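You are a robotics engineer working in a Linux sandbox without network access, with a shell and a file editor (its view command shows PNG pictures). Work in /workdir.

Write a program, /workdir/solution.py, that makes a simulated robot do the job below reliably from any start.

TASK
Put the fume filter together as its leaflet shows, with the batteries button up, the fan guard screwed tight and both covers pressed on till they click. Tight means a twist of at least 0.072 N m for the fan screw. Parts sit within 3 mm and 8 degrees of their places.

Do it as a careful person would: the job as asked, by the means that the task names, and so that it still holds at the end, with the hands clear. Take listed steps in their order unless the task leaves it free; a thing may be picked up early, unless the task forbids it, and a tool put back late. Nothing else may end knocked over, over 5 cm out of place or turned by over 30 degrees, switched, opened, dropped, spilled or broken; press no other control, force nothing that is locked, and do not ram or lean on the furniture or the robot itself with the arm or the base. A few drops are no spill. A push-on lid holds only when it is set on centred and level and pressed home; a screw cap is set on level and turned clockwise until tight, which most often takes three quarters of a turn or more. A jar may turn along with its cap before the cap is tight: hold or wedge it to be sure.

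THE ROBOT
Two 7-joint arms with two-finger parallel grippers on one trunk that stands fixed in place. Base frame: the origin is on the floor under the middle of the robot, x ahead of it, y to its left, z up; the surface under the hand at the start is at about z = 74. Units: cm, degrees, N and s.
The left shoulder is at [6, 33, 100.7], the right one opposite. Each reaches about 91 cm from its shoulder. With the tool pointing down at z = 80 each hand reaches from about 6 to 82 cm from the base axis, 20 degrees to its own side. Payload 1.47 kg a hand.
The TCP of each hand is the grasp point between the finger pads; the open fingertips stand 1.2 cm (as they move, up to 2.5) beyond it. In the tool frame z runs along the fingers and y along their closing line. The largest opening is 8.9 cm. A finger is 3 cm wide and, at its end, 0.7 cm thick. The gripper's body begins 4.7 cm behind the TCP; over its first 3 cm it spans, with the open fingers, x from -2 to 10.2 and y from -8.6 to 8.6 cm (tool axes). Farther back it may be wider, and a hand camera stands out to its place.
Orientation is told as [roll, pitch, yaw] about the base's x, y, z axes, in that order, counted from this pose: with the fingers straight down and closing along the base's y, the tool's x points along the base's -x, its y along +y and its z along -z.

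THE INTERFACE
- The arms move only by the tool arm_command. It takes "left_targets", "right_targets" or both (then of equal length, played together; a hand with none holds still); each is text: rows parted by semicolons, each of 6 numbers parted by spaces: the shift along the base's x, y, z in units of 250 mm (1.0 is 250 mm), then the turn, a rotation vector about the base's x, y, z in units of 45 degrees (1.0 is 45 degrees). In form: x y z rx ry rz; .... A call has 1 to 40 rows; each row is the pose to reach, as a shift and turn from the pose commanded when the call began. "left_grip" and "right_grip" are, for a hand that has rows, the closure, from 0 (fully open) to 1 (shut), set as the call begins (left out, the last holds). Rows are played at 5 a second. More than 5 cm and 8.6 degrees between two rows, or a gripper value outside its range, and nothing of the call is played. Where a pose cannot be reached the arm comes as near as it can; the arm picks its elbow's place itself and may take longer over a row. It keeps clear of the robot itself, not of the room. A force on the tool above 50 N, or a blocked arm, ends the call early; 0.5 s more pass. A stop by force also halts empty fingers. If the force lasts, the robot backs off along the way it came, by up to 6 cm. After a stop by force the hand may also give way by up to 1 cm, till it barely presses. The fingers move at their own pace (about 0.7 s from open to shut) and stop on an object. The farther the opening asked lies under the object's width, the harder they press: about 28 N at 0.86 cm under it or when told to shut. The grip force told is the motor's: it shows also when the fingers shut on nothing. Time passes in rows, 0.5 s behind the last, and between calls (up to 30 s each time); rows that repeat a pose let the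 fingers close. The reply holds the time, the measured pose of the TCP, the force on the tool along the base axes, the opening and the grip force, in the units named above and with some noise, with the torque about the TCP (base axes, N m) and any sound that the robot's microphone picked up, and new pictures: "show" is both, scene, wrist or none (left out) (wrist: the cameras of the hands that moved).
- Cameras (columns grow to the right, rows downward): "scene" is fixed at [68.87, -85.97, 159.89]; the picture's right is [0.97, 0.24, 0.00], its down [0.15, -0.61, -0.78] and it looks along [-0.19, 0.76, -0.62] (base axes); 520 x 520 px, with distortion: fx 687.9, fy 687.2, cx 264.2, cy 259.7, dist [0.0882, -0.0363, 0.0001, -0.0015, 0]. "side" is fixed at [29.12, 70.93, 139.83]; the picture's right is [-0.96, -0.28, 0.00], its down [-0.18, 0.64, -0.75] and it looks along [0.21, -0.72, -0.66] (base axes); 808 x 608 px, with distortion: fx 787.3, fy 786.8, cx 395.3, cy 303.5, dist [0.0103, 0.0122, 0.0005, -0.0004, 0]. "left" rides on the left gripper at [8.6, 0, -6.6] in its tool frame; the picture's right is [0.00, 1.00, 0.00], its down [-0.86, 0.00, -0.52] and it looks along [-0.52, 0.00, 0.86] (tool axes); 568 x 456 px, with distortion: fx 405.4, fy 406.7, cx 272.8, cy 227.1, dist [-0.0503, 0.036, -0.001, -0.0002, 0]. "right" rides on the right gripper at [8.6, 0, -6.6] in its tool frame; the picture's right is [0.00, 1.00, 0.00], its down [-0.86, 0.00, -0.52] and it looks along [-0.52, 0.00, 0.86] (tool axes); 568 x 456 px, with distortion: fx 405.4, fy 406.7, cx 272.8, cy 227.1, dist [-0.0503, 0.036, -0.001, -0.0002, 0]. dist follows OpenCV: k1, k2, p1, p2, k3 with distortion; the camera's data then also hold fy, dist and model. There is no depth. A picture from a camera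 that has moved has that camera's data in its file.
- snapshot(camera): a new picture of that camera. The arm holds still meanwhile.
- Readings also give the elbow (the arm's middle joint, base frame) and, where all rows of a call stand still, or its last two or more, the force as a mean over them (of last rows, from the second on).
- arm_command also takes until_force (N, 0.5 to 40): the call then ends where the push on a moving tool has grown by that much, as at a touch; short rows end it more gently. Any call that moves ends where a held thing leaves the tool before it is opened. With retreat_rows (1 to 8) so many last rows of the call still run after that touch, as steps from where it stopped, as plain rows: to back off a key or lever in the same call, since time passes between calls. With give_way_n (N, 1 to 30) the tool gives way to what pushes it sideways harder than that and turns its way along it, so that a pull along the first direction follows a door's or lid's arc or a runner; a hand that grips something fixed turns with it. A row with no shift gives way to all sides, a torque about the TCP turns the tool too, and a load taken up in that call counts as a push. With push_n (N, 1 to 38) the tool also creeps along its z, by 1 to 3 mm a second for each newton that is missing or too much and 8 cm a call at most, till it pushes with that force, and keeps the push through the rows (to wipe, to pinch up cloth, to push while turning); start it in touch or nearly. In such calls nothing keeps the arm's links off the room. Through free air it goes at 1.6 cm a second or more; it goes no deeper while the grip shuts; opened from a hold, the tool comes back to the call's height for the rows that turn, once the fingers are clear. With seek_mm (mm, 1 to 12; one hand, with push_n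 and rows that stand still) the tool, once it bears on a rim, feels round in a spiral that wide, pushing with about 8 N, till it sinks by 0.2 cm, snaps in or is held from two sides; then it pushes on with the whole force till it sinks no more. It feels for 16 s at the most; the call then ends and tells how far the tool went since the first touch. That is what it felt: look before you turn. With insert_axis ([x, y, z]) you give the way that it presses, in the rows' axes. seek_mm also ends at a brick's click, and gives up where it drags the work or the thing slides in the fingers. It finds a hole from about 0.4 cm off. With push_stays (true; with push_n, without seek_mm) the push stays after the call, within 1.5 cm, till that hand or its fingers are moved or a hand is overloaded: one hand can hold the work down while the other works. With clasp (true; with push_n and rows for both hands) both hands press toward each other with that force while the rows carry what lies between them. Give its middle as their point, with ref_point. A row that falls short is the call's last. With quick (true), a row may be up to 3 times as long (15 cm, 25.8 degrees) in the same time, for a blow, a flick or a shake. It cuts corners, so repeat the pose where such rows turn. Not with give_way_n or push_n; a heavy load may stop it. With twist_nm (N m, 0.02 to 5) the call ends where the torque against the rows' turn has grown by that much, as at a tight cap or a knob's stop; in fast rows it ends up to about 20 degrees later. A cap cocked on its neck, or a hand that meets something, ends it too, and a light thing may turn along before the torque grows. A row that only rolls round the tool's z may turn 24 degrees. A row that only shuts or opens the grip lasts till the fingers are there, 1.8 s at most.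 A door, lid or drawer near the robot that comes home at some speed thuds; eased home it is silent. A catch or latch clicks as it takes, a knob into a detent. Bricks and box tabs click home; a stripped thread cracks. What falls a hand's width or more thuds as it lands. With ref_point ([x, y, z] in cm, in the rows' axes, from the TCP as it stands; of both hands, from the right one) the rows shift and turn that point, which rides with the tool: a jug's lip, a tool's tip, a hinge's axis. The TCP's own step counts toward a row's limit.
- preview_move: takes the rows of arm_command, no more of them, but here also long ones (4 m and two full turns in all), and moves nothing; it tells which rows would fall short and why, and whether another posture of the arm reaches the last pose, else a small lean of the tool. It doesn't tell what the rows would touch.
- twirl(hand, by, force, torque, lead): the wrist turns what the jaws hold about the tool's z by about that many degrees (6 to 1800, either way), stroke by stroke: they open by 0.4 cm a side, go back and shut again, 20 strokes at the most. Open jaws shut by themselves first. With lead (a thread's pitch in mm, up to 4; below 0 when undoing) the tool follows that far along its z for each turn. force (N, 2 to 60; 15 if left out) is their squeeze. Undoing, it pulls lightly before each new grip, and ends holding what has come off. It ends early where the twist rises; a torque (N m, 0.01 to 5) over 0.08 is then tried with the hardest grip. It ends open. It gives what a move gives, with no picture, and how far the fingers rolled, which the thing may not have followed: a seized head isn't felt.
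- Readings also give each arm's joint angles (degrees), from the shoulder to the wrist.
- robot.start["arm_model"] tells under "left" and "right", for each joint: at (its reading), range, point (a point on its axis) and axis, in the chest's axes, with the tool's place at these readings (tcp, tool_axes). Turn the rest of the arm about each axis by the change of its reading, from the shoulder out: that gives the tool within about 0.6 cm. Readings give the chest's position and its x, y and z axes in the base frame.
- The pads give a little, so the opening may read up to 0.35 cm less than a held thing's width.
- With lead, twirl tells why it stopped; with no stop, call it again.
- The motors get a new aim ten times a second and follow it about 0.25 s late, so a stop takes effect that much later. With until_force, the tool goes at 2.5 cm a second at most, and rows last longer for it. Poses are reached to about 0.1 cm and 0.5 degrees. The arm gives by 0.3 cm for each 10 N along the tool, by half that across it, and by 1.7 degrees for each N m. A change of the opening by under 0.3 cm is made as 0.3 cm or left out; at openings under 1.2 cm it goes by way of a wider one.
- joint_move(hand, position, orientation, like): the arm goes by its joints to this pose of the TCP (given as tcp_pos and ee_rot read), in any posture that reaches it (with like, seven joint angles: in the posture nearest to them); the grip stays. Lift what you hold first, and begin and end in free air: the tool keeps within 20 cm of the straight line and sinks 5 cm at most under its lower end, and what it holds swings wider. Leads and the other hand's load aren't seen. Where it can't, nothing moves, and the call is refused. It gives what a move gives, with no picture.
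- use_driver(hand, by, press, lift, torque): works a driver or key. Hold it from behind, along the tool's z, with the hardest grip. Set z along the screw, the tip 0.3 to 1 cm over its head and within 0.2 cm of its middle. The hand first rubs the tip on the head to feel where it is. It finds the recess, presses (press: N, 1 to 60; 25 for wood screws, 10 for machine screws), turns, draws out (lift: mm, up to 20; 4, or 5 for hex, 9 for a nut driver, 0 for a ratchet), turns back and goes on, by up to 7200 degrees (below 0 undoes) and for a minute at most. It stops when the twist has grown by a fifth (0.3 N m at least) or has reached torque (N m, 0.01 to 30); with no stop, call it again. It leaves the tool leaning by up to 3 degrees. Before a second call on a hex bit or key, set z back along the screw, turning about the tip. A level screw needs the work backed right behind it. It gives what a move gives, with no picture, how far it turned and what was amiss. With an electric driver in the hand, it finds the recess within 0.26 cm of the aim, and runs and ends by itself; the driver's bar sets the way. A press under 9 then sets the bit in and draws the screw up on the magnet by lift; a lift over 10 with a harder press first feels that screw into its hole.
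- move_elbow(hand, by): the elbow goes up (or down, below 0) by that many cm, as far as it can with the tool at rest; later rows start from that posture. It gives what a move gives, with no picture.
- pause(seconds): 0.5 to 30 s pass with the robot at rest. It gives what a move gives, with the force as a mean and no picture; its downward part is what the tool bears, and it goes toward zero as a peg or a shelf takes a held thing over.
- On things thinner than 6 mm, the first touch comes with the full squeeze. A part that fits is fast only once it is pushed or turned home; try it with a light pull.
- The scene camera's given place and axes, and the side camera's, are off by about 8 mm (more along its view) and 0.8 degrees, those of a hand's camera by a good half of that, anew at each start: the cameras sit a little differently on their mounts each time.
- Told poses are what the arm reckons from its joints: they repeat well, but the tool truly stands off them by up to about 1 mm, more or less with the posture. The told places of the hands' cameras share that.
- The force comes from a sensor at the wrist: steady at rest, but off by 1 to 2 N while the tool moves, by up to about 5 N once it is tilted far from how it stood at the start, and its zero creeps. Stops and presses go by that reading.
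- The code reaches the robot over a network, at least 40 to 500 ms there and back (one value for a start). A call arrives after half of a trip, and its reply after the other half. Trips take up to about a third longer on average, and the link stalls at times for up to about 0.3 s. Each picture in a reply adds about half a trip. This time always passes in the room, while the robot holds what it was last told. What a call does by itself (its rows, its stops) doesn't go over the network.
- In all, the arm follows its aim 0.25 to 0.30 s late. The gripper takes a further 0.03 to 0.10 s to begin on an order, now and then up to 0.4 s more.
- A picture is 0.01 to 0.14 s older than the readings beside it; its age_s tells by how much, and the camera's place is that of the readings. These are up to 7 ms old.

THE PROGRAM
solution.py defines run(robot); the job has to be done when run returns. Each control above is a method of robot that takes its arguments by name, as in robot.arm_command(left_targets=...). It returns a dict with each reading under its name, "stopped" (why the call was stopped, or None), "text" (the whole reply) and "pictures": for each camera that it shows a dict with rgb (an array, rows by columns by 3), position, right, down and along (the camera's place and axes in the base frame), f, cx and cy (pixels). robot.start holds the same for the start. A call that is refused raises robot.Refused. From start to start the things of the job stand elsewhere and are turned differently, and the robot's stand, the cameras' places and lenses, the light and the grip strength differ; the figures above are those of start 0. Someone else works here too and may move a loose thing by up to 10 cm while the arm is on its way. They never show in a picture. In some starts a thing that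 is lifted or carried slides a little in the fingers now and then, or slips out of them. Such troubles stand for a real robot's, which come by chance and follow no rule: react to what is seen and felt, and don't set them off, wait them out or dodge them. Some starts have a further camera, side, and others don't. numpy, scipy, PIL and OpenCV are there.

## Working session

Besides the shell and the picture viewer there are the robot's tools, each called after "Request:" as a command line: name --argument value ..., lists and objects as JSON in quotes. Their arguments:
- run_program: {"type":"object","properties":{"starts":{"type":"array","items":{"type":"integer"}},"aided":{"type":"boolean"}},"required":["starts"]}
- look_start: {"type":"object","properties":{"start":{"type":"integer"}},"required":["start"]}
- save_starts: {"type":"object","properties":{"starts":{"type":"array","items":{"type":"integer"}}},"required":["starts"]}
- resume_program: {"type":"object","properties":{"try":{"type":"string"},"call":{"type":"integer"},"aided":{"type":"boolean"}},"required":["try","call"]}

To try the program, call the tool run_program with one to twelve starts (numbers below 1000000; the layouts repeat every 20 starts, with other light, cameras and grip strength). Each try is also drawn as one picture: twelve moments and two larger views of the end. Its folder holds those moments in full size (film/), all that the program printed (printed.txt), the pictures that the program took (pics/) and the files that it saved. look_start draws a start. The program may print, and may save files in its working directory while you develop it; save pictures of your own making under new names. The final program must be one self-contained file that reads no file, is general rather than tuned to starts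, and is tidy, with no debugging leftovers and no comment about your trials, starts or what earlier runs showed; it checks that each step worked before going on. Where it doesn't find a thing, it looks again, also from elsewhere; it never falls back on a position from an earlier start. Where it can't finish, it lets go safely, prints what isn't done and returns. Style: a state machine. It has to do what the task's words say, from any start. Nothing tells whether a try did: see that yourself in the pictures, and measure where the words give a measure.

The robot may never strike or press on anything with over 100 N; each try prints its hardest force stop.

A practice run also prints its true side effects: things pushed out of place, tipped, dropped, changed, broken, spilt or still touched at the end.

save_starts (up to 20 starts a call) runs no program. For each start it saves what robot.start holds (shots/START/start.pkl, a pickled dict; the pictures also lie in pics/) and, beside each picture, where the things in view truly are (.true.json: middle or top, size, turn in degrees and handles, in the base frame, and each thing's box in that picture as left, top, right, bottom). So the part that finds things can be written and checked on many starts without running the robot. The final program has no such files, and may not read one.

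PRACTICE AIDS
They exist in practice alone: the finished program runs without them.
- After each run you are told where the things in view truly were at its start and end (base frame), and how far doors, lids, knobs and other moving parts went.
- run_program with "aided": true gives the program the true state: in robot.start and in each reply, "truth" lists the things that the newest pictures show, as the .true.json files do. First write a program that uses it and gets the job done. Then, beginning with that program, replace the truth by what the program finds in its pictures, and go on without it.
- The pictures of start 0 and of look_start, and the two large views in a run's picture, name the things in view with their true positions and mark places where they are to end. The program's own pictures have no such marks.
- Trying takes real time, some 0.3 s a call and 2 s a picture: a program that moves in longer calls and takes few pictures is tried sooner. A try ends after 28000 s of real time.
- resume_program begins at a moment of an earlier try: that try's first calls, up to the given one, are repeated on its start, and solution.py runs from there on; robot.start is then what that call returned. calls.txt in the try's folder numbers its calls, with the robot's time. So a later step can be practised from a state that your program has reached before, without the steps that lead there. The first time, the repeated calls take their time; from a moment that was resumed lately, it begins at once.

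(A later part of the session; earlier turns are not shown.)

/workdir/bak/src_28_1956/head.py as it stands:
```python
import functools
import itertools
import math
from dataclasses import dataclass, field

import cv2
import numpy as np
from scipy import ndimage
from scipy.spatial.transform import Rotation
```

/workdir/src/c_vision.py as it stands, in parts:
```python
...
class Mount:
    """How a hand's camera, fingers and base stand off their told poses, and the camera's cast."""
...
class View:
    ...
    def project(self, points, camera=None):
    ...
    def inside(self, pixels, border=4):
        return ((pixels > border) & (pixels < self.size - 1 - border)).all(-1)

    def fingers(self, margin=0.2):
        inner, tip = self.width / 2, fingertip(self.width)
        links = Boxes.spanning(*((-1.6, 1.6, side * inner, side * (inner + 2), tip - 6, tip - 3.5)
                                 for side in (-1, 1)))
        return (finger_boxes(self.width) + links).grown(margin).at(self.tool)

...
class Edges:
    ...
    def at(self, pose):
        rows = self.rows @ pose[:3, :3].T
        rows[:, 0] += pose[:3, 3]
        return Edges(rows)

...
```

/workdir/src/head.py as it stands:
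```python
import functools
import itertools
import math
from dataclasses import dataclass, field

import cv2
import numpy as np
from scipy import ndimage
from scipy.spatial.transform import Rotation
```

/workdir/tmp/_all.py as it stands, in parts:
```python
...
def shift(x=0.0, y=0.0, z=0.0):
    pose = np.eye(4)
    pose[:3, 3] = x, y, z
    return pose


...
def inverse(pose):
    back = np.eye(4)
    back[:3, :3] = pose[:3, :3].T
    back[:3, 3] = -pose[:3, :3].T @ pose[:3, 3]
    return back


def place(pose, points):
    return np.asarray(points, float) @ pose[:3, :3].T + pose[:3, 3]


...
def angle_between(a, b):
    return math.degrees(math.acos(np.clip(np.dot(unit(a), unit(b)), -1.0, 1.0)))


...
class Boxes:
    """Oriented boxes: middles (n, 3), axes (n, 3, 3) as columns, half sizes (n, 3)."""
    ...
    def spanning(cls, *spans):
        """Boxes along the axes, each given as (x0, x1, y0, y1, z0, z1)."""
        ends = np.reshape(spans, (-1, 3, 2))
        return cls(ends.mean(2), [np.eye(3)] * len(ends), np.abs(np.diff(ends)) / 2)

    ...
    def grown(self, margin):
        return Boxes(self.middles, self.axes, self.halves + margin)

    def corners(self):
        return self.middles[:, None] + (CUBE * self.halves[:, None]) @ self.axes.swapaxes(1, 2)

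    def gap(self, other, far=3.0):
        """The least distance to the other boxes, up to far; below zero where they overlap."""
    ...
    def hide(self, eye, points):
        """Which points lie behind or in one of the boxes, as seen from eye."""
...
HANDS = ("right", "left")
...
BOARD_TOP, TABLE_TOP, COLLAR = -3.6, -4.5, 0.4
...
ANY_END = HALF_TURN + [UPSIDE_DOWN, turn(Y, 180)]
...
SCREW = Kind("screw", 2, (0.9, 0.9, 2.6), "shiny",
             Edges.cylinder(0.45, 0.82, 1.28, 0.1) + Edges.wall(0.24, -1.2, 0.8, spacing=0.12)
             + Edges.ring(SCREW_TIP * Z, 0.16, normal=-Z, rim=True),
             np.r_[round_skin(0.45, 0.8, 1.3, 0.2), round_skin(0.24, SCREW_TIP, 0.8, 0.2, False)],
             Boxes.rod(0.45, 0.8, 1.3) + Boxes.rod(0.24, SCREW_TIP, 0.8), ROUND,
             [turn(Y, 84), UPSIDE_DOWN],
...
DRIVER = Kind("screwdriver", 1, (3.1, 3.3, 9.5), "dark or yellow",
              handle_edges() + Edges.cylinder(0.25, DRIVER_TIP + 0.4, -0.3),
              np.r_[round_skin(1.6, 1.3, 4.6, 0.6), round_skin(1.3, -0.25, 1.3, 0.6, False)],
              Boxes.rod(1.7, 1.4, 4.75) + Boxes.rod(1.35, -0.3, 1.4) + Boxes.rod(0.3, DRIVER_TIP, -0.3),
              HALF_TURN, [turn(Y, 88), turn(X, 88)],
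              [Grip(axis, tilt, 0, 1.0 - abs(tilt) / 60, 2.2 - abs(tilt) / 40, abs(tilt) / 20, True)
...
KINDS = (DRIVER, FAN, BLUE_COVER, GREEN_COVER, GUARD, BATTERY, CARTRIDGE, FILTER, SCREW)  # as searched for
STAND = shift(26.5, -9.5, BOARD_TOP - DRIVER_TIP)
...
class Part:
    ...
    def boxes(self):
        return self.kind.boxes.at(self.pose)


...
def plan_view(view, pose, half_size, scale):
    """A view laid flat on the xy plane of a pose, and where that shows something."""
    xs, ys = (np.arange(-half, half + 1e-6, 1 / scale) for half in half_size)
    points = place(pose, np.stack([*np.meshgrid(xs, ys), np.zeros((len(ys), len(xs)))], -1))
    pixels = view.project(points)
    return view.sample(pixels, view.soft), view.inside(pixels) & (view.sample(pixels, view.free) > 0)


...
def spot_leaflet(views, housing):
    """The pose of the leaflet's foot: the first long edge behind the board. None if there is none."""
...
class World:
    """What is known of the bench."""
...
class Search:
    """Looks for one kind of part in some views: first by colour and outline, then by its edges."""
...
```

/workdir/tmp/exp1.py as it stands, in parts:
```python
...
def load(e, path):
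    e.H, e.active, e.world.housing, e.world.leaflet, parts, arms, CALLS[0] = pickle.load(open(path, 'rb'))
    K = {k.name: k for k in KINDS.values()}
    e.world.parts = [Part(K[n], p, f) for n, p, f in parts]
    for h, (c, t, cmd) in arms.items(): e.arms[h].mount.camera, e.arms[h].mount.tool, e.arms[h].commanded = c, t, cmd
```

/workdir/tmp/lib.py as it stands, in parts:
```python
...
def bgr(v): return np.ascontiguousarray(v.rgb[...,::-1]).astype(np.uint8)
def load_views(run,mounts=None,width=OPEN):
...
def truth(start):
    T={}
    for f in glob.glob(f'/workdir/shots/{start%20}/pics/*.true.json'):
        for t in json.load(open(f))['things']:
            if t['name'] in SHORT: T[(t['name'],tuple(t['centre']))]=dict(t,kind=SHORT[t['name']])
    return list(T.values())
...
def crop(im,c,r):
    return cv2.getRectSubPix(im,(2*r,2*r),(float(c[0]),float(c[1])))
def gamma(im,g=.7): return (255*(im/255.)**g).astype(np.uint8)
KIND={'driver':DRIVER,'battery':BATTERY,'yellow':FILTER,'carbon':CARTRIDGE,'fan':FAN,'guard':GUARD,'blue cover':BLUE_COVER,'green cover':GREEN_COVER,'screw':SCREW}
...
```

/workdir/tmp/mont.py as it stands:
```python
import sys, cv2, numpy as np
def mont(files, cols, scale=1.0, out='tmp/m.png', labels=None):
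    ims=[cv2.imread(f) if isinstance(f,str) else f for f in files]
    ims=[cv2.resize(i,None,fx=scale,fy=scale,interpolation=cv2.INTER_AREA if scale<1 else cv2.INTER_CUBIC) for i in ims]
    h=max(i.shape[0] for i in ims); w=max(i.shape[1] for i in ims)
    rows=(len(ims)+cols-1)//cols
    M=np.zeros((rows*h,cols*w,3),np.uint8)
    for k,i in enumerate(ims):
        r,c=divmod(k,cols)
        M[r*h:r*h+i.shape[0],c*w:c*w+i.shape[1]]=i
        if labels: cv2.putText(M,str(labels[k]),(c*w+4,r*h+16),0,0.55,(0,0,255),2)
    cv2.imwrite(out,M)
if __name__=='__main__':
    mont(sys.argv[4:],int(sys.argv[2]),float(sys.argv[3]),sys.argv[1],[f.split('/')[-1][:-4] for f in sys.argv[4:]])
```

Request:
run_program --starts '[12,13,14,15,16,17,18,19]'

```text
start 12: the program ran to its end; ended at 82 s after 46 calls; force stops 0; side effects: none; picture: runs/021_start12/film.png
truly, at the start (base frame, cm): green battery middle [45.9, 11.2, 77.5], turned 175.0 degrees; green battery middle [31.0, 8.1, 77.5], turned 109.0 degrees; yellow dust filter middle [45.5, 24.0, 77.5], turned -90.0 degrees; carbon cartridge middle [38.3, -8.8, 77.5], turned -176.0 degrees; carbon cartridge middle [41.7, 15.4, 77.5], turned 21.0 degrees; filter fan middle [59.7, -17.3, 75.6], turned -105.0 degrees; fan guard middle [60.5, -32.2, 75.3], turned 172.0 degrees; fan screw middle [63.1, -11.4, 74.8], turned -12.0 degrees; fan screw middle [31.5, -8.3, 75.2], turned -179.0 degrees; green battery cover middle [56.0, 19.6, 76.1], turned 30.0 degrees; blue cartridge cover middle [30.1, -2.0, 76.1], turned -124.0 degrees; stubby screwdriver middle [42.0, -28.7, 79.7], turned 95.0 degrees; fume filter housing middle [51.5, -2.5, 76.9], turned -90.0 degrees; fume filter parts board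 middle [46.0, -2.5, 75.9], turned -90.0 degrees; folded teal t-shirt middle [47.6, 49.1, 76.9], turned -89.0 degrees; fume filter leaflet middle [75.0, -2.5, 87.3], turned -90.0 degrees
truly, at the end (base frame, cm): green battery middle [45.9, 11.2, 77.5], turned 175.0 degrees; green battery middle [31.0, 8.1, 77.5], turned 109.0 degrees; yellow dust filter middle [45.5, 24.0, 77.5], turned -90.0 degrees; carbon cartridge middle [38.3, -8.8, 77.5], turned -176.0 degrees; carbon cartridge middle [41.7, 15.4, 77.5], turned 21.0 degrees; filter fan middle [59.7, -17.3, 75.6], turned -105.0 degrees; fan guard middle [60.5, -32.2, 75.3], turned 172.0 degrees; fan screw middle [63.1, -11.4, 74.8], turned -12.0 degrees; fan screw middle [31.5, -8.3, 75.2], turned -179.0 degrees; green battery cover middle [56.0, 19.6, 76.1], turned 30.0 degrees; blue cartridge cover middle [30.1, -2.0, 76.1], turned -124.0 degrees; folded teal t-shirt middle [47.6, 49.1, 76.9], turned -89.0 degrees; stubby screwdriver middle [42.0, -28.7, 79.7], turned 95.0 degrees; folded teal t-shirt middle [49.3, 49.6, 74.9], turned -91.0 degrees
0.73 [-0.246 -0.012  0.082 -0.059  0.052  0.011] [(6, 4), (6, 4)]

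start 13: the program ran to its end; ended at 90 s after 46 calls; force stops 0; side effects: none; picture: runs/021_start13/film.png
truly, at the start (base frame, cm): green battery middle [51.7, -6.4, 77.5], turned -9.0 degrees; green battery middle [48.2, 15.4, 77.5], turned 160.0 degrees; yellow dust filter middle [50.5, 34.0, 77.5], turned -90.0 degrees; carbon cartridge middle [70.7, 33.7, 76.6], turned -87.0 degrees; carbon cartridge middle [35.0, 26.4, 77.5], turned -19.0 degrees; filter fan middle [41.5, -2.4, 75.6], turned 124.0 degrees; fan guard middle [63.0, -21.3, 75.3], turned 77.0 degrees; fan screw middle [65.7, -12.2, 75.2], turned -37.0 degrees; fan screw middle [66.5, 7.9, 75.2], turned -160.0 degrees; green battery cover middle [43.8, 23.1, 76.1], turned 69.0 degrees; blue cartridge cover middle [35.6, 13.2, 76.1], turned 24.0 degrees; stubby screwdriver middle [47.0, -18.6, 79.7], turned 95.0 degrees; fume filter housing middle [56.5, 7.5, 76.9], turned -90.0 degrees; fume filter parts board middle [51.0, 7.5, 75.9], turned -90.0 degrees
truly, at the end (base frame, cm): green battery middle [51.7, -6.4, 77.5], turned -9.0 degrees; green battery middle [48.2, 15.4, 77.5], turned 160.0 degrees; yellow dust filter middle [50.5, 34.0, 77.5], turned -90.0 degrees; carbon cartridge middle [70.7, 33.7, 76.6], turned -87.0 degrees; carbon cartridge middle [35.0, 26.4, 77.5], turned -19.0 degrees; filter fan middle [41.5, -2.4, 75.6], turned 124.0 degrees; fan guard middle [63.0, -21.3, 75.3], turned 77.0 degrees; fan screw middle [65.7, -12.2, 75.2], turned -37.0 degrees; fan screw middle [66.5, 7.9, 75.2], turned -160.0 degrees; green battery cover middle [43.8, 23.1, 76.1], turned 69.0 degrees; blue cartridge cover middle [35.6, 13.2, 76.1], turned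 24.0 degrees; folded teal t-shirt middle [52.6, 59.1, 76.9], turned -89.0 degrees; folded teal t-shirt middle [54.3, 59.6, 74.9], turned -91.0 degrees; stubby screwdriver middle [47.0, -18.6, 79.7], turned 95.0 degrees
0.6 [-0.09   0.263  0.099  0.027  0.072  0.01 ] [(6, 4), (6, 4)]

start 14: the program ran to its end; ended at 91 s after 46 calls; force stops 0; side effects: none; picture: runs/021_start14/film.png
truly, at the start (base frame, cm): green battery middle [74.7, 3.9, 76.4], turned -135.0 degrees; green battery middle [70.2, -3.4, 77.5], turned 26.0 degrees; yellow dust filter middle [55.5, 34.0, 77.5], turned -90.0 degrees; carbon cartridge middle [48.9, 19.0, 77.5], turned -180.0 degrees; carbon cartridge middle [54.2, 1.4, 77.5], turned 29.0 degrees; filter fan middle [42.7, -2.8, 75.6], turned -51.0 degrees; fan guard middle [68.2, -21.4, 75.3], turned 23.0 degrees; fan screw middle [48.9, -12.3, 75.2], turned -116.0 degrees; fan screw middle [60.8, -3.9, 75.2], turned 7.0 degrees; green battery cover middle [73.5, 32.9, 75.9], turned -75.0 degrees; blue cartridge cover middle [40.1, 29.0, 76.1], turned 103.0 degrees; stubby screwdriver middle [52.0, -18.6, 79.7], turned 95.0 degrees; fume filter parts board middle [56.0, 7.5, 75.9], turned -90.0 degrees; fume filter housing middle [61.5, 7.5, 76.9], turned -90.0 degrees
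truly, at the end (base frame, cm): green battery middle [74.7, 3.9, 76.4], turned -135.0 degrees; green battery middle [70.2, -3.4, 77.5], turned 26.0 degrees; yellow dust filter middle [55.5, 34.0, 77.5], turned -90.0 degrees; carbon cartridge middle [48.9, 19.0, 77.5], turned -180.0 degrees; carbon cartridge middle [54.2, 1.4, 77.5], turned 29.0 degrees; filter fan middle [42.7, -2.8, 75.6], turned -51.0 degrees; fan guard middle [68.2, -21.4, 75.3], turned 23.0 degrees; fan screw middle [48.9, -12.3, 75.2], turned -116.0 degrees; fan screw middle [60.8, -3.9, 75.2], turned 7.0 degrees; green battery cover middle [73.5, 32.9, 75.9], turned -75.0 degrees; blue cartridge cover middle [40.1, 29.0, 76.1], turned 103.0 degrees; folded teal t-shirt middle [57.6, 59.1, 76.9], turned -89.0 degrees; folded teal t-shirt middle [59.3, 59.6, 74.9], turned -91.0 degrees
0.54 [ 0.097 -0.09   0.017  0.023 -0.021  0.003] [(6, 4), (6, 4)]

start 15: the program ran to its end; ended at 86 s after 46 calls; force stops 0; side effects: none; picture: runs/021_start15/film.png
truly, at the start (base frame, cm): green battery middle [51.6, -0.7, 77.5], turned 114.0 degrees; green battery middle [60.3, 14.2, 77.5], turned -177.0 degrees; yellow dust filter middle [55.5, 29.0, 77.5], turned -90.0 degrees; carbon cartridge middle [47.3, -6.6, 77.5], turned 118.0 degrees; carbon cartridge middle [42.4, 12.0, 77.5], turned -101.0 degrees; filter fan middle [52.2, 11.5, 75.6], turned 179.0 degrees; fan guard middle [59.6, -27.9, 75.3], turned -118.0 degrees; fan screw middle [69.0, 4.9, 75.2], turned 1.0 degrees; fan screw middle [73.8, 7.6, 74.7], turned 0.0 degrees; green battery cover middle [42.4, 19.1, 76.1], turned -133.0 degrees; blue cartridge cover middle [44.0, 4.7, 76.1], turned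 -157.0 degrees; stubby screwdriver middle [52.0, -23.6, 79.7], turned 95.0 degrees; fume filter parts board middle [56.0, 2.5, 75.9], turned -90.0 degrees; fume filter housing middle [61.5, 2.5, 76.9], turned -90.0 degrees
truly, at the end (base frame, cm): green battery middle [51.6, -0.7, 77.5], turned 114.0 degrees; green battery middle [60.3, 14.2, 77.5], turned -177.0 degrees; yellow dust filter middle [55.5, 29.0, 77.5], turned -90.0 degrees; carbon cartridge middle [47.3, -6.6, 77.5], turned 118.0 degrees; carbon cartridge middle [42.4, 12.0, 77.5], turned -101.0 degrees; filter fan middle [52.2, 11.5, 75.6], turned 179.0 degrees; fan guard middle [59.6, -27.9, 75.3], turned -118.0 degrees; fan screw middle [69.0, 4.9, 75.2], turned 1.0 degrees; fan screw middle [73.8, 7.6, 74.7], turned 0.0 degrees; green battery cover middle [42.4, 19.1, 76.1], turned -133.0 degrees; blue cartridge cover middle [44.0, 4.7, 76.1], turned -157.0 degrees; folded teal t-shirt middle [57.6, 54.1, 76.9], turned -89.0 degrees; folded teal t-shirt middle [59.3, 54.6, 74.9], turned -91.0 degrees; stubby screwdriver middle [52.0, -23.6, 79.7], turned 95.0 degrees
0.71 [-0.266 -0.034  0.192  0.099  0.176  0.014] [(6, 4), (6, 4)]

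start 16: the program ran to its end; ended at 94 s after 46 calls; force stops 0; side effects: none; picture: runs/021_start16/film.png
truly, at the start (base frame, cm): green battery middle [60.0, 2.4, 76.3], turned 19.0 degrees; green battery middle [54.9, 14.8, 77.5], turned 153.0 degrees; yellow dust filter middle [40.5, 24.0, 77.5], turned -90.0 degrees; carbon cartridge middle [54.2, -7.5, 77.5], turned 129.0 degrees; carbon cartridge middle [30.1, 13.2, 77.5], turned -1.0 degrees; filter fan middle [52.0, -18.2, 75.6], turned -26.0 degrees; fan guard middle [57.7, -31.8, 75.2], turned 28.0 degrees; fan screw middle [39.5, 15.5, 75.2], turned -178.0 degrees; fan screw middle [30.8, -4.2, 75.2], turned -89.0 degrees; green battery cover middle [59.3, 26.2, 75.6], turned 7.0 degrees; blue cartridge cover middle [31.1, -10.9, 76.1], turned 54.0 degrees; stubby screwdriver middle [37.0, -28.7, 79.7], turned 95.0 degrees; fume filter housing middle [46.5, -2.5, 76.9], turned -90.0 degrees; fume filter parts board middle [41.0, -2.5, 75.9], turned -90.0 degrees; fume filter leaflet middle [70.6, -3.7, 87.3], turned -88.0 degrees; folded teal t-shirt middle [42.6, 49.1, 76.9], turned -89.0 degrees
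truly, at the end (base frame, cm): green battery middle [60.0, 2.4, 76.3], turned 19.0 degrees; green battery middle [54.9, 14.8, 77.5], turned 153.0 degrees; yellow dust filter middle [40.5, 24.0, 77.5], turned -90.0 degrees; carbon cartridge middle [54.2, -7.5, 77.5], turned 129.0 degrees; carbon cartridge middle [30.1, 13.2, 77.5], turned -1.0 degrees; filter fan middle [52.0, -18.2, 75.6], turned -26.0 degrees; fan guard middle [57.7, -31.8, 75.2], turned 28.0 degrees; fan screw middle [39.5, 15.5, 75.2], turned -178.0 degrees; fan screw middle [30.8, -4.2, 75.2], turned -89.0 degrees; green battery cover middle [59.3, 26.2, 75.6], turned 7.0 degrees; blue cartridge cover middle [31.1, -10.9, 76.1], turned 54.0 degrees; folded teal t-shirt middle [42.6, 49.1, 76.9], turned -89.0 degrees; stubby screwdriver middle [37.0, -28.7, 79.7], turned 95.0 degrees; folded teal t-shirt middle [44.3, 49.6, 74.9], turned -91.0 degrees
0.75 [-0.019 -0.154 -0.053  0.007 -0.009  0.101] [(6, 4), (6, 4)]

start 17: the program ran to its end; ended at 84 s after 46 calls; force stops 0; side effects: none; picture: runs/021_start17/film.png
truly, at the start (base frame, cm): green battery middle [31.0, 25.1, 77.5], turned -122.0 degrees; green battery middle [49.3, 15.0, 77.5], turned -31.0 degrees; yellow dust filter middle [45.5, 29.0, 77.5], turned -90.0 degrees; carbon cartridge middle [32.6, -7.2, 77.5], turned 16.0 degrees; carbon cartridge middle [30.4, -0.9, 77.5], turned 47.0 degrees; filter fan middle [41.4, -3.8, 75.6], turned -113.0 degrees; fan guard middle [55.3, -31.7, 75.1], turned 96.0 degrees; fan screw middle [60.2, -3.9, 75.2], turned 5.0 degrees; fan screw middle [37.3, 5.8, 75.2], turned -70.0 degrees; green battery cover middle [60.8, 25.6, 76.1], turned -169.0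 degrees; blue cartridge cover middle [36.6, 14.9, 76.1], turned 46.0 degrees; stubby screwdriver middle [42.0, -23.7, 79.7], turned 95.0 degrees; fume filter housing middle [51.5, 2.5, 76.9], turned -90.0 degrees; fume filter parts board middle [46.0, 2.5, 75.9], turned -90.0 degrees; folded teal t-shirt middle [47.7, 54.1, 76.9], turned -89.0 degrees; fume filter leaflet middle [76.2, 1.9, 87.3], turned -88.0 degrees
truly, at the end (base frame, cm): green battery middle [31.0, 25.1, 77.5], turned -122.0 degrees; green battery middle [49.3, 15.0, 77.5], turned -31.0 degrees; yellow dust filter middle [45.5, 29.0, 77.5], turned -90.0 degrees; carbon cartridge middle [32.6, -7.2, 77.5], turned 16.0 degrees; carbon cartridge middle [30.4, -0.9, 77.5], turned 47.0 degrees; filter fan middle [41.4, -3.8, 75.6], turned -113.0 degrees; fan guard middle [55.3, -31.7, 75.1], turned 96.0 degrees; fan screw middle [60.2, -3.9, 75.2], turned 5.0 degrees; fan screw middle [37.3, 5.8, 75.2], turned -70.0 degrees; green battery cover middle [60.8, 25.6, 76.1], turned -169.0 degrees; blue cartridge cover middle [36.6, 14.9, 76.1], turned 46.0 degrees; folded teal t-shirt middle [47.7, 54.1, 76.9], turned -89.0 degrees; folded teal t-shirt middle [49.4, 54.6, 74.9], turned -91.0 degrees; stubby screwdriver middle [42.0, -23.7, 79.7], turned 95.0 degrees
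0.76 [-0.183 -0.03   0.041 -0.006  0.015 -0.015] [(6, 4), (6, 4)]

start 18: the program ran to its end; ended at 90 s after 46 calls; force stops 0; side effects: none; picture: runs/021_start18/film.png
truly, at the start (base frame, cm): green battery middle [66.9, 29.1, 77.5], turned 73.0 degrees; green battery middle [54.9, 10.8, 77.5], turned -140.0 degrees; yellow dust filter middle [55.5, 29.0, 77.5], turned -90.0 degrees; carbon cartridge middle [76.0, 28.0, 74.8], turned 160.0 degrees; carbon cartridge middle [44.2, -3.0, 77.5], turned -11.0 degrees; filter fan middle [50.0, -7.7, 75.6], turned 13.0 degrees; fan guard middle [70.2, -27.7, 75.3], turned 117.0 degrees; fan screw middle [45.2, 8.7, 75.2], turned 111.0 degrees; fan screw middle [45.0, -17.7, 75.2], turned 101.0 degrees; green battery cover middle [51.3, 6.1, 76.1], turned -83.0 degrees; blue cartridge cover middle [48.0, 19.2, 76.1], turned -95.0 degrees; stubby screwdriver middle [52.0, -23.6, 79.7], turned 95.0 degrees; folded teal t-shirt middle [57.6, 54.1, 76.9], turned -89.0 degrees; folded teal t-shirt middle [59.3, 54.6, 74.9], turned -91.0 degrees; fume filter parts board middle [56.0, 2.5, 75.9], turned -90.0 degrees; fume filter housing middle [61.5, 2.5, 76.9], turned -90.0 degrees
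truly, at the end (base frame, cm): green battery middle [66.9, 29.1, 77.5], turned 73.0 degrees; green battery middle [54.9, 10.8, 77.5], turned -140.0 degrees; yellow dust filter middle [55.5, 29.0, 77.5], turned -90.0 degrees; carbon cartridge middle [76.0, 28.0, 74.8], turned 160.0 degrees; carbon cartridge middle [44.2, -3.0, 77.5], turned -11.0 degrees; filter fan middle [50.0, -7.7, 75.6], turned 13.0 degrees; fan guard middle [70.2, -27.7, 75.3], turned 117.0 degrees; fan screw middle [45.2, 8.7, 75.2], turned 111.0 degrees; fan screw middle [45.0, -17.7, 75.2], turned 101.0 degrees; green battery cover middle [51.3, 6.1, 76.1], turned -83.0 degrees; blue cartridge cover middle [48.0, 19.2, 76.1], turned -95.0 degrees; folded teal t-shirt middle [57.6, 54.1, 76.9], turned -89.0 degrees; folded teal t-shirt middle [59.3, 54.6, 74.9], turned -91.0 degrees; stubby screwdriver middle [52.0, -23.6, 79.7], turned 95.0 degrees
0.72 [-0.196 -0.158  0.166 -0.033  0.029  0.07 ] [(6, 4), (6, 4)]

start 19: the program ran to its end; ended at 84 s after 46 calls; force stops 0; side effects: none; picture: runs/021_start19/film.png
truly, at the start (base frame, cm): green battery middle [46.1, 3.5, 77.5], turned 91.0 degrees; green battery middle [69.8, 11.1, 77.5], turned -19.0 degrees; yellow dust filter middle [55.5, 29.0, 77.5], turned -90.0 degrees; carbon cartridge middle [41.3, 12.5, 77.5], turned -94.0 degrees; carbon cartridge middle [69.9, 21.6, 77.5], turned -174.0 degrees; filter fan middle [42.5, -4.9, 75.6], turned 74.0 degrees; fan guard middle [66.3, -31.3, 75.2], turned 162.0 degrees; fan screw middle [39.9, 4.8, 75.2], turned 166.0 degrees; fan screw middle [70.6, 2.3, 75.2], turned -117.0 degrees; green battery cover middle [74.3, 28.6, 75.7], turned 39.0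 degrees; blue cartridge cover middle [52.1, 3.1, 76.1], turned -179.0 degrees; stubby screwdriver middle [52.0, -23.6, 79.7], turned 95.0 degrees; fume filter parts board middle [56.0, 2.5, 75.9], turned -90.0 degrees; fume filter housing middle [61.5, 2.5, 76.9], turned -90.0 degrees
truly, at the end (base frame, cm): green battery middle [46.1, 3.5, 77.5], turned 91.0 degrees; green battery middle [69.8, 11.1, 77.5], turned -19.0 degrees; yellow dust filter middle [55.5, 29.0, 77.5], turned -90.0 degrees; carbon cartridge middle [41.3, 12.5, 77.5], turned -94.0 degrees; carbon cartridge middle [69.9, 21.6, 77.5], turned -174.0 degrees; filter fan middle [42.5, -4.9, 75.6], turned 74.0 degrees; fan guard middle [66.3, -31.3, 75.2], turned 162.0 degrees; fan screw middle [39.9, 4.8, 75.2], turned 166.0 degrees; fan screw middle [70.6, 2.3, 75.2], turned -117.0 degrees; green battery cover middle [74.3, 28.6, 75.7], turned 39.0 degrees; blue cartridge cover middle [52.1, 3.1, 76.1], turned -179.0 degrees; folded teal t-shirt middle [57.6, 54.1, 76.9], turned -89.0 degrees; folded teal t-shirt middle [59.3, 54.6, 74.9], turned -91.0 degrees; stubby screwdriver middle [52.0, -23.6, 79.7], turned 95.0 degrees
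0.76 [-0.245 -0.215  0.085 -0.081  0.061 -0.024] [(6, 4), (6, 4)]
```

```bash
cd /workdir/tmp; cat >> lib.py <<'EOF'

def surveyed(st):
    run=os.path.basename(glob.glob(f'/workdir/runs/02[01]_start{st}')[0])
    H,out=pickle.load(open(f'/workdir/runs/{run}/cal.pkl','rb'))
    V=load_views(run,{h:Mount(*out[h][:4]) for h in HANDS})
    w=World(); w.housing=H
    return w,V[7:11]+V[17:21],V[1:7]+V[11:17]
SURVEYED=[s for s in range(20) if s not in (10,11)]
EOF
cat > t_f6.py <<'EOF'
from lib import *
import time
from multiprocessing import Pool
def one(st):
    w,S,C=surveyed(st); lines=[]
    t0=time.time(); w.leaflet=spot_leaflet(S,w.housing); L=inverse(w.housing)@w.leaflet; lines.append(f'{st} leaflet {L[:2,3].round(1)} {np.degrees(np.arctan2(L[1,0],L[0,0])):.1f}')
    w.parts.append(Part(DRIVER,w.housing@STAND,True)); T=truth(st)
    for k in KINDS[1:]:
        R=Search(w,k,S).run(14 if k is SCREW else 6); out=[]; n=0
        for P,m in R:
            if any(Part(k,P).boxes.grown(-.1).gap(p.boxes)<0 for p in w.parts): continue
            t=min((t for t in T if KIND.get(t['kind']) is k),key=lambda t:np.linalg.norm(P[:3,3]-t['centre']))
            d=np.linalg.norm(P[:3,3]-t['centre']); tilt=angle_between(P[:3,2],Z)
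            bad=d>.45 or (abs(tilt-t['tilt'])>6 and not (k.turns is ANY_END and abs(180-tilt-t['tilt'])<6))
            out.append(f"{m:.2f}"+(f"(d{d:.1f},t{tilt:.0f}/{t.get('tilt')})" if bad and n<k.count else '' if n<k.count else '?'))
            if n<k.count: w.parts.append(Part(k,P)); n+=1
        lines.append(k.name.split()[-1][:4]+' '+' '.join(out[:k.count+1])+(' MISSING' if n<k.count else ''))
    return ' | '.join(lines)+f' | {time.time()-t0:.0f}s'
with Pool(2) as p:
    for l in p.imap(one,list(map(int,sys.argv[1:])) or SURVEYED): print(l)
EOF
OMP_NUM_THREADS=1 python3 t_f6.py
```

```text
0 leaflet [-1. 15.] -3.0 | fan 0.20(d22.5,t90/0) 0.16? | cove 0.78 | cove 0.75 | guar 0.34(d63.8,t77/0) | batt 0.39 0.32 | cart 0.29(d0.3,t90/0) 0.24(d14.3,t85/0) | filt 0.82(d1.2,t6/0) | scre 0.48(d20.2,t106/83) 0.44(d34.5,t135/83) 0.38? | 7s
1 leaflet [ 0.8 15.2] -1.0 | fan 0.71 | cove 0.71 | cove 0.86 | guar 0.10(d29.5,t102/12) | batt 0.68 0.40 | cart 0.35(d31.4,t91/0) 0.12(d3.1,t90/0) | filt  MISSING | scre 0.44(d40.5,t84/83) 0.33(d37.0,t84/83) 0.32? | 6s
2 leaflet [-0.6 14. ] 0.0 | fan 0.26(d8.5,t90/0) 0.23? | cove 0.60 | cove 0.92 | guar 0.15(d2.7,t90/0) 0.14? | batt 0.60 0.42 | cart 0.80 MISSING | filt 0.74(d1.4,t14/0) | scre 0.45(d18.5,t108/83) 0.40(d20.6,t84/83) 0.35? | 7s
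3 leaflet [ 1.9 14.2] -2.0 | fan 0.36(d15.1,t114/0) 0.25? | cove 0.15(d3.5,t84/0) | cove 0.79 | guar 0.08(d8.3,t148/0) 0.04? | batt 0.51 0.35 | cart 0.77 MISSING | filt  MISSING | scre 0.44(d10.6,t52/83) 0.41(d18.7,t115/83) 0.35? | 7s
4 leaflet [-2.4 14.6] 2.5 | fan  MISSING | cove 0.70 | cove 0.78 | guar 0.06(d36.8,t56/0) | batt 0.43 MISSING | cart  MISSING | filt 0.83(d1.2,t8/0) | scre 0.45(d6.6,t110/83) 0.45(d3.8,t116/83) 0.40? | 6s
5 leaflet [-0.1 15.2] -0.5 | fan 0.24(d32.4,t90/0) 0.18? | cove 0.67 | cove 0.82 | guar 0.19(d20.2,t139/0) 0.16? | batt 0.73 0.56 | cart 0.28(d12.0,t112/0) MISSING | filt 0.67(d1.1,t0/0) | scre 0.39(d12.8,t144/83) 0.39(d25.5,t54/83) 0.37? | 7s
6 leaflet [-1.9 15.4] 1.0 | fan 0.21(d35.1,t151/0) 0.15? | cove 0.73 | cove 0.66 | guar 0.30(d65.2,t73/0) 0.30? | batt 0.60 0.47 | cart 0.23(d13.9,t41/0) 0.15(d21.5,t34/0) | filt  MISSING | scre 0.45(d11.5,t84/90) 0.38(d36.5,t107/83) 0.34? | 7s
7 leaflet [ 2.8 15.2] 2.5 | fan 0.34(d34.5,t152/0) 0.30? | cove 0.54 | cove 0.92 | guar 0.22(d19.3,t161/0) 0.19? | batt 0.64 0.55 | cart 0.34(d8.9,t90/0) 0.22(d9.9,t110/0) | filt  MISSING | scre 0.42(d36.2,t84/83) 0.30(d23.1,t153/83) 0.29? | 6s
8 leaflet [ 0.2 14.1] 0.0 | fan 0.16(d32.0,t146/0) | cove  MISSING | cove 0.75 | guar 0.21(d2.5,t29/10) 0.08? | batt 0.42 0.38 | cart 0.34(d12.8,t86/0) 0.28(d2.2,t88/0) | filt  MISSING | scre 0.39(d8.9,t84/83) 0.37(d7.9,t117/83) 0.36? | 7s
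9 leaflet [ 5.3 15.4] 1.0 | fan 0.27(d14.9,t107/0) 0.13? | cove 0.65 | cove 0.71 | guar 0.80 0.30? | batt 0.58 MISSING | cart 0.22(d48.2,t10/0) 0.19(d44.1,t99/0) 0.16? | filt  MISSING | scre 0.51(d41.3,t141/83) 0.36(d33.1,t84/83) 0.33? | 6s
12 leaflet [ 0. 14.] 0.0 | fan 0.30(d32.2,t90/0) 0.23? | cove 0.66 | cove 0.82 | guar 0.14(d2.8,t21/0) 0.07? | batt 0.53 MISSING | cart  MISSING | filt 0.37(d0.9,t90/0) | scre 0.37(d24.4,t136/83) 0.35(d24.1,t107/83) 0.26? | 7s
13 leaflet [ 0.9 14.2] 2.5 | fan 0.75 0.21? | cove 0.71 | cove 0.81 | guar 0.03(d69.2,t117/0) | batt  MISSING | cart 0.28(d2.6,t91/0) 0.12(d2.2,t90/0) | filt  MISSING | scre 0.38(d13.5,t84/83) 0.35(d15.4,t133/83) 0.32? | 7s
14 leaflet [ 0.1 14. ] 0.0 | fan 0.66 | cove 0.34(d1.1,t0/0) | cove 0.88 0.24? | guar  MISSING | batt 0.84(d0.3,t128/46) 0.57 | cart 0.28(d25.6,t90/0) MISSING | filt  MISSING | scre 0.35(d35.9,t85/83) 0.35(d43.0,t84/83) 0.33? | 6s
15 leaflet [-1.6 15.4] -1.5 | fan  MISSING | cove 0.74 | cove 0.76 | guar 0.15(d2.8,t90/0) 0.11? | batt 0.45 0.27 | cart  MISSING | filt  MISSING | scre 0.48(d17.5,t123/83) 0.39(d11.9,t59/83) 0.39? | 7s
16 leaflet [ 1.6 14.6] 1.5 | fan 0.26(d29.6,t156/0) 0.12? | cove 0.83 | cove 0.85(d0.2,t83/19) 0.19? | guar 0.13(d14.5,t180/11) 0.09? | batt 0.79(d0.4,t129/49) 0.62 | cart 0.32(d17.5,t89/0) 0.17(d10.7,t39/0) | filt  MISSING | scre 0.44(d23.9,t84/83) 0.43(d26.4,t128/83) 0.34? | 7s
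17 leaflet [ 1.1 15.3] 2.0 | fan  MISSING | cove 0.76 | cove 0.80 | guar 0.80 0.42? | batt 0.46 0.44 | cart  MISSING | filt 0.31(d1.9,t6/0) | scre 0.42(d11.6,t82/83) 0.36(d30.2,t84/83) 0.30? | 6s
18 leaflet [ 0.5 15.3] 1.5 | fan 0.37(d44.5,t4/0) | cove 0.75 | cove 0.89 | guar 0.24(d67.7,t76/0) 0.16? | batt 0.57 MISSING | cart 0.87 0.19(d29.8,t89/0) | filt  MISSING | scre 0.42(d9.9,t123/83) 0.40(d11.2,t118/83) 0.40? | 7s
19 leaflet [ 0.1 13.9] -0.0 | fan 0.78 0.22? | cove 0.84 | cove 0.81 | guar 0.27(d3.0,t90/10) | batt 0.68 0.35 | cart 0.37(d1.2,t60/0) MISSING | filt 0.79(d1.1,t1/0) | scre 0.43(d28.0,t134/83) 0.43(d33.4,t84/83) 0.40? | 6s
```

```bash
cd /workdir/tmp; cat mont.py; cat > t_v.py <<'EOF'
from lib import *
st=int(sys.argv[1]); w,S,C=surveyed(st)
idx=list(map(int,sys.argv[2].split(',')))
rows=[]
for i in idx:
    v=S[i]; L=v.likeness
    a=np.stack([L['dark'],L['steel'],L['yellow']],-1); b=np.stack([L['shiny'],L['green'],L['orange']],-1)
    rows.append(np.hstack([bgr(v),(a*255).astype(np.uint8),(b*255).astype(np.uint8)]))
cv2.imwrite('o.png',np.vstack(rows)); print([ (v.mount.white) for v in (S[0],S[4])])
EOF
python3 t_v.py 4 2,6
```

```text
import sys, cv2, numpy as np
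def mont(files, cols, scale=1.0, out='tmp/m.png', labels=None):
    ims=[cv2.imread(f) if isinstance(f,str) else f for f in files]
    ims=[cv2.resize(i,None,fx=scale,fy=scale,interpolation=cv2.INTER_AREA if scale<1 else cv2.INTER_CUBIC) for i in ims]
    h=max(i.shape[0] for i in ims); w=max(i.shape[1] for i in ims)
    rows=(len(ims)+cols-1)//cols
    M=np.zeros((rows*h,cols*w,3),np.uint8)
    for k,i in enumerate(ims):
        r,c=divmod(k,cols)
        M[r*h:r*h+i.shape[0],c*w:c*w+i.shape[1]]=i
        if labels: cv2.putText(M,str(labels[k]),(c*w+4,r*h+16),0,0.55,(0,0,255),2)
    cv2.imwrite(out,M)
if __name__=='__main__':
    mont(sys.argv[4:],int(sys.argv[2]),float(sys.argv[3]),sys.argv[1],[f.split('/')[-1][:-4] for f in sys.argv[4:]])
[array([-0.048, -0.102], dtype=float32), array([0.004, 0.002], dtype=float32)]
```

View /workdir/tmp/o.png

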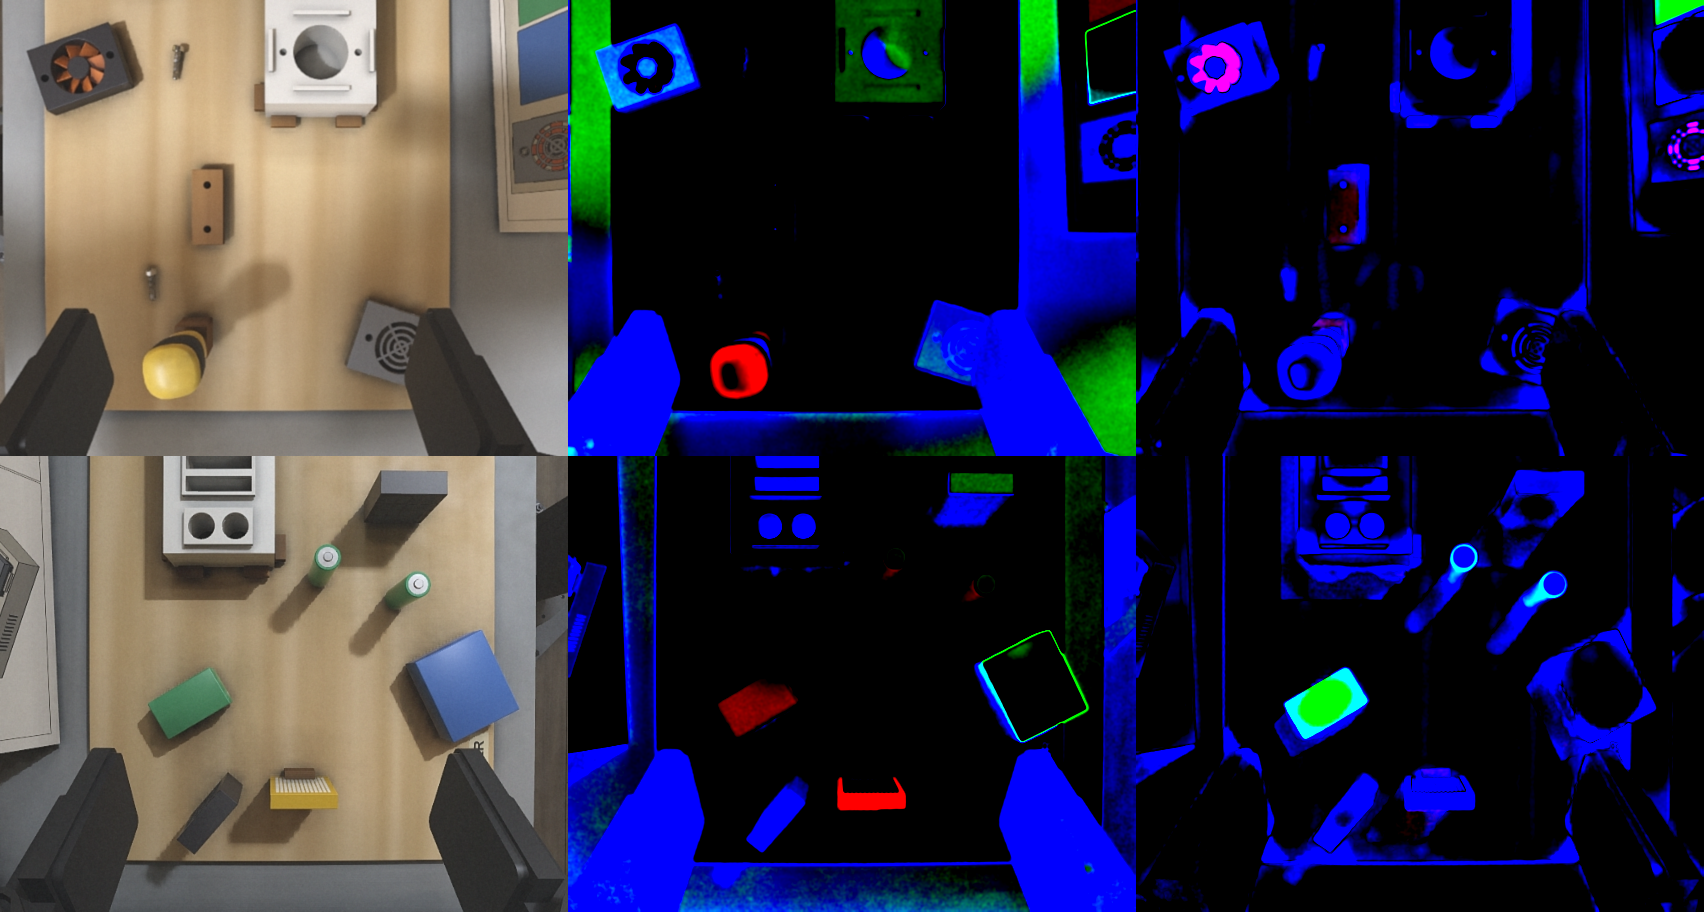

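```bash
cd /workdir/tmp; cat > t_v2.py <<'EOF'
from lib import *
kind=sys.argv[1]; r=int(sys.argv[2]); sc=float(sys.argv[3]); cols=int(sys.argv[4]); ims=[];lab=[]
for st in SURVEYED:
    w,S,C=surveyed(st)
    for t in truth(st):
        if t['kind']!=kind: continue
        c=np.array(t['centre']); vs=[v for v in S if v.inside(v.project(c),20) and not v.fingers(.5).hide(v.eye,c[None])[0]]
        vs.sort(key=lambda v:np.linalg.norm(v.eye-c))
        for v in vs[:1]: ims.append(crop(bgr(v),v.project(c),r)); lab.append(f'{st}/{len(vs)}')
mont(ims,cols,sc,'o.png',lab)
EOF
python3 t_v2.py screw 32 2.6 9; cp o.png o1.png; python3 t_v2.py carbon 70 1.2 9; cp o.png o2.png;  python3 t_v2.py guard 70 1.2 9; python3 -c "
import cv2,numpy as np
a=[cv2.imread(f) for f in ('o1.png','o2.png','o.png')]; w=min(i.shape[1] for i in a); cv2.imwrite('o.png',np.vstack([i[:,:w] for i in a]))"
```

```text
(no output)
```

View /workdir/tmp/o.png

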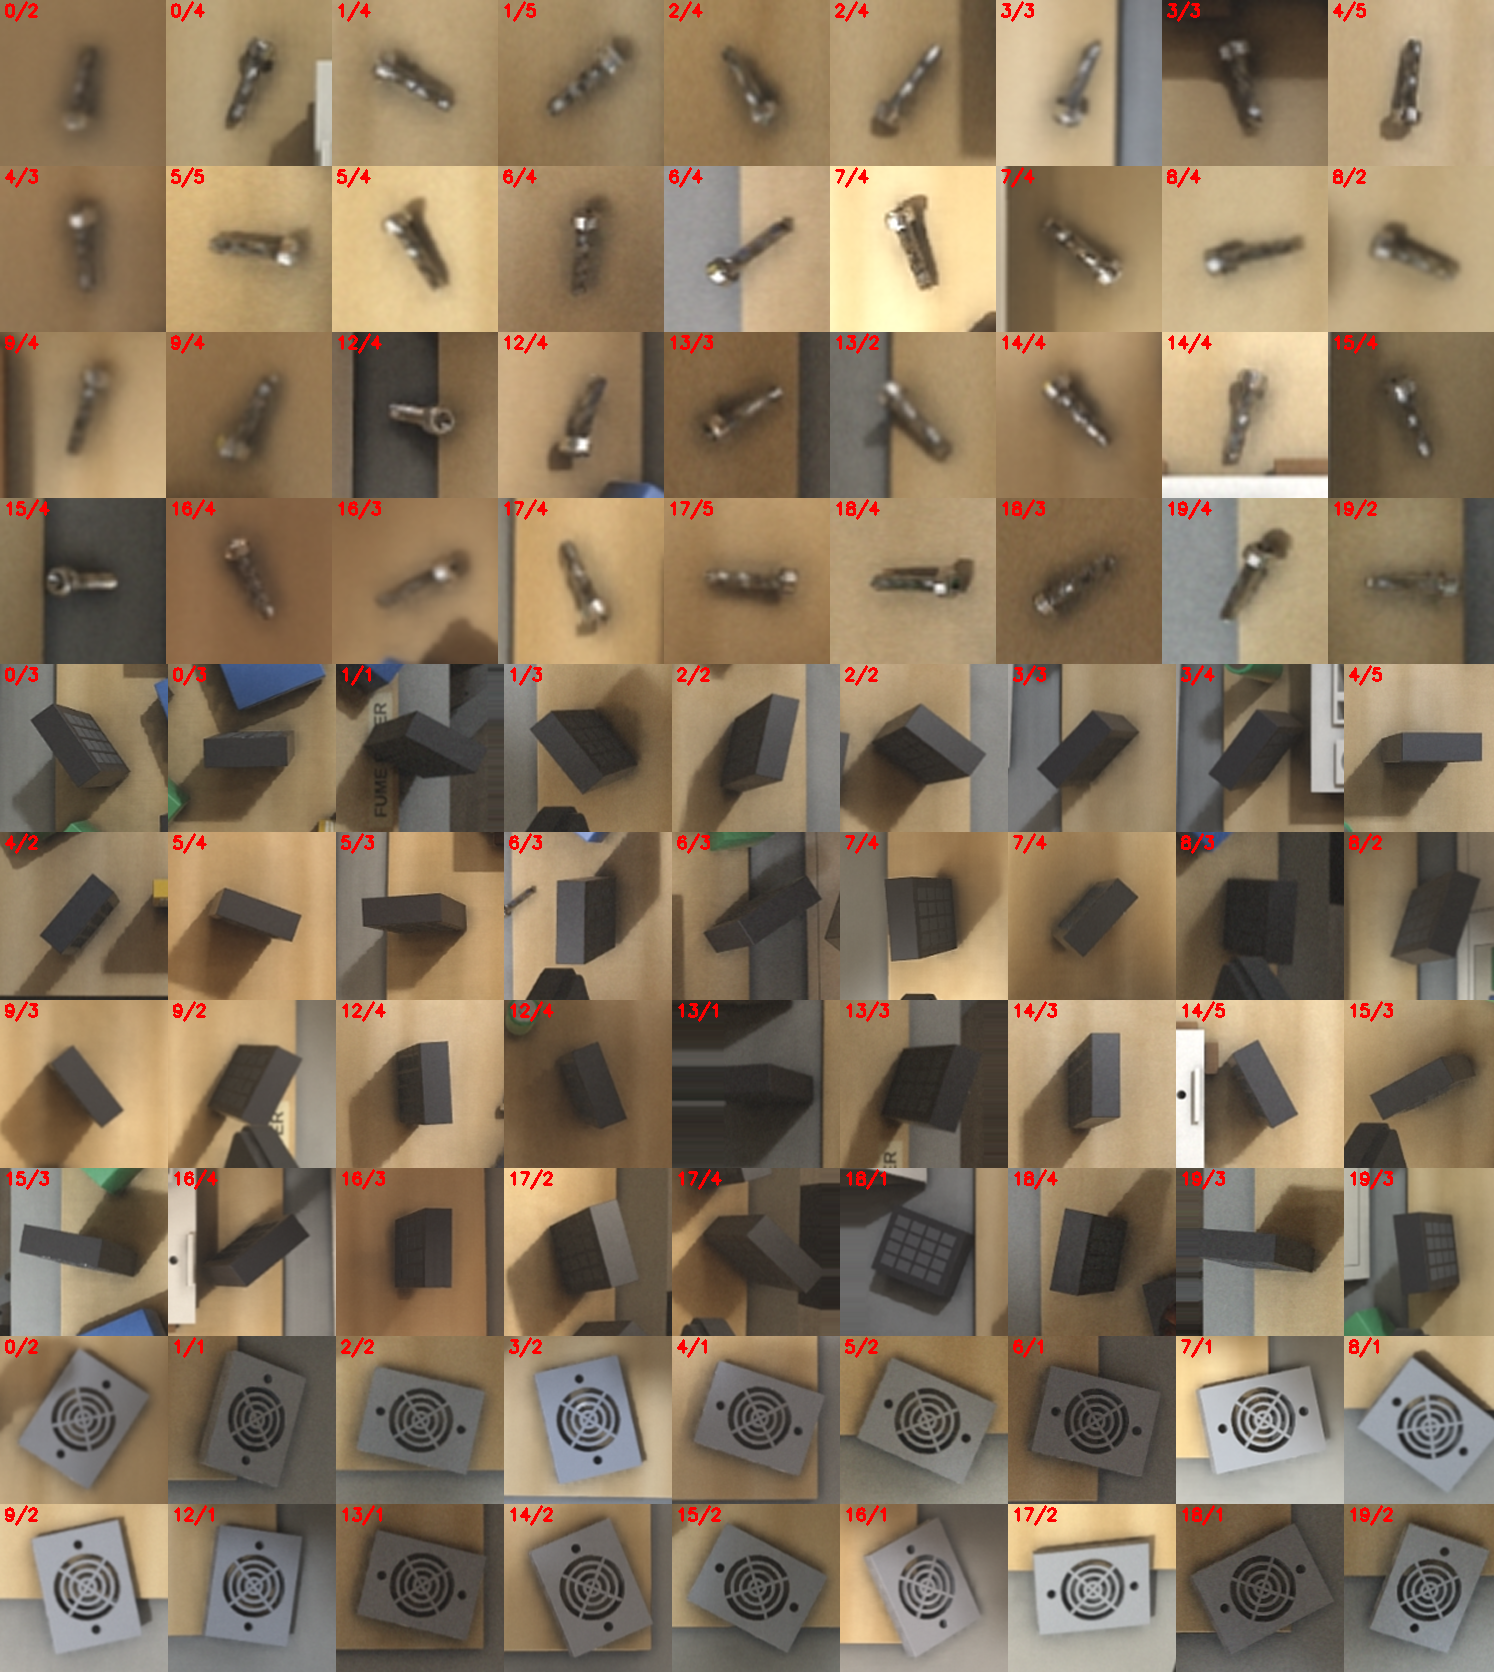

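```bash
cd /workdir/tmp; cat > t_v3.py <<'EOF'
from lib import *
ims=[]
for st,i in ((4,6),(2,7),(17,6),(9,6)):
    w,S,C=surveyed(st); v=S[i]; c=place(w.housing,(-26.5,-6,BOARD_TOP+.5))
    pic,_=plan_view(v,w.housing@shift(-26.5,-6,BOARD_TOP+.0),(4,4),45); pic=np.ascontiguousarray(pic[...,::-1]).astype(np.uint8)
    ims.append(gamma(pic))
    print(st,place(inverse(w.housing),v.eye))
for st,i in ((4,7),(2,6),(17,7),(9,7)):
    w,S,C=surveyed(st); v=S[i]
    im=cv2.resize(gamma(bgr(v)),None,fx=3,fy=3,interpolation=cv2.INTER_CUBIC)
    B=Boxes.spanning((-27.7,-27.05,-7.2,-4.8,BOARD_TOP,-2.5),(-25.95,-25.3,-7.2,-4.8,BOARD_TOP,-2.5)).at(w.housing)
    for q in v.project(B.corners()).reshape(-1,2): cv2.circle(im,tuple(((q+.5)*3-.5).round().astype(int)),2,(0,0,255),-1)
    ims.append(crop(im,v.project(place(w.housing,(-26.5,-6,-2)))*3,180))
mont(ims,4,1,'o.png')
EOF
python3 t_v3.py
```

```text
4 [-18.283  -3.625  28.951]
2 [-30.087  -3.754  28.202]
17 [-18.344  -3.949  27.897]
9 [-18.204  -4.031  28.404]
```

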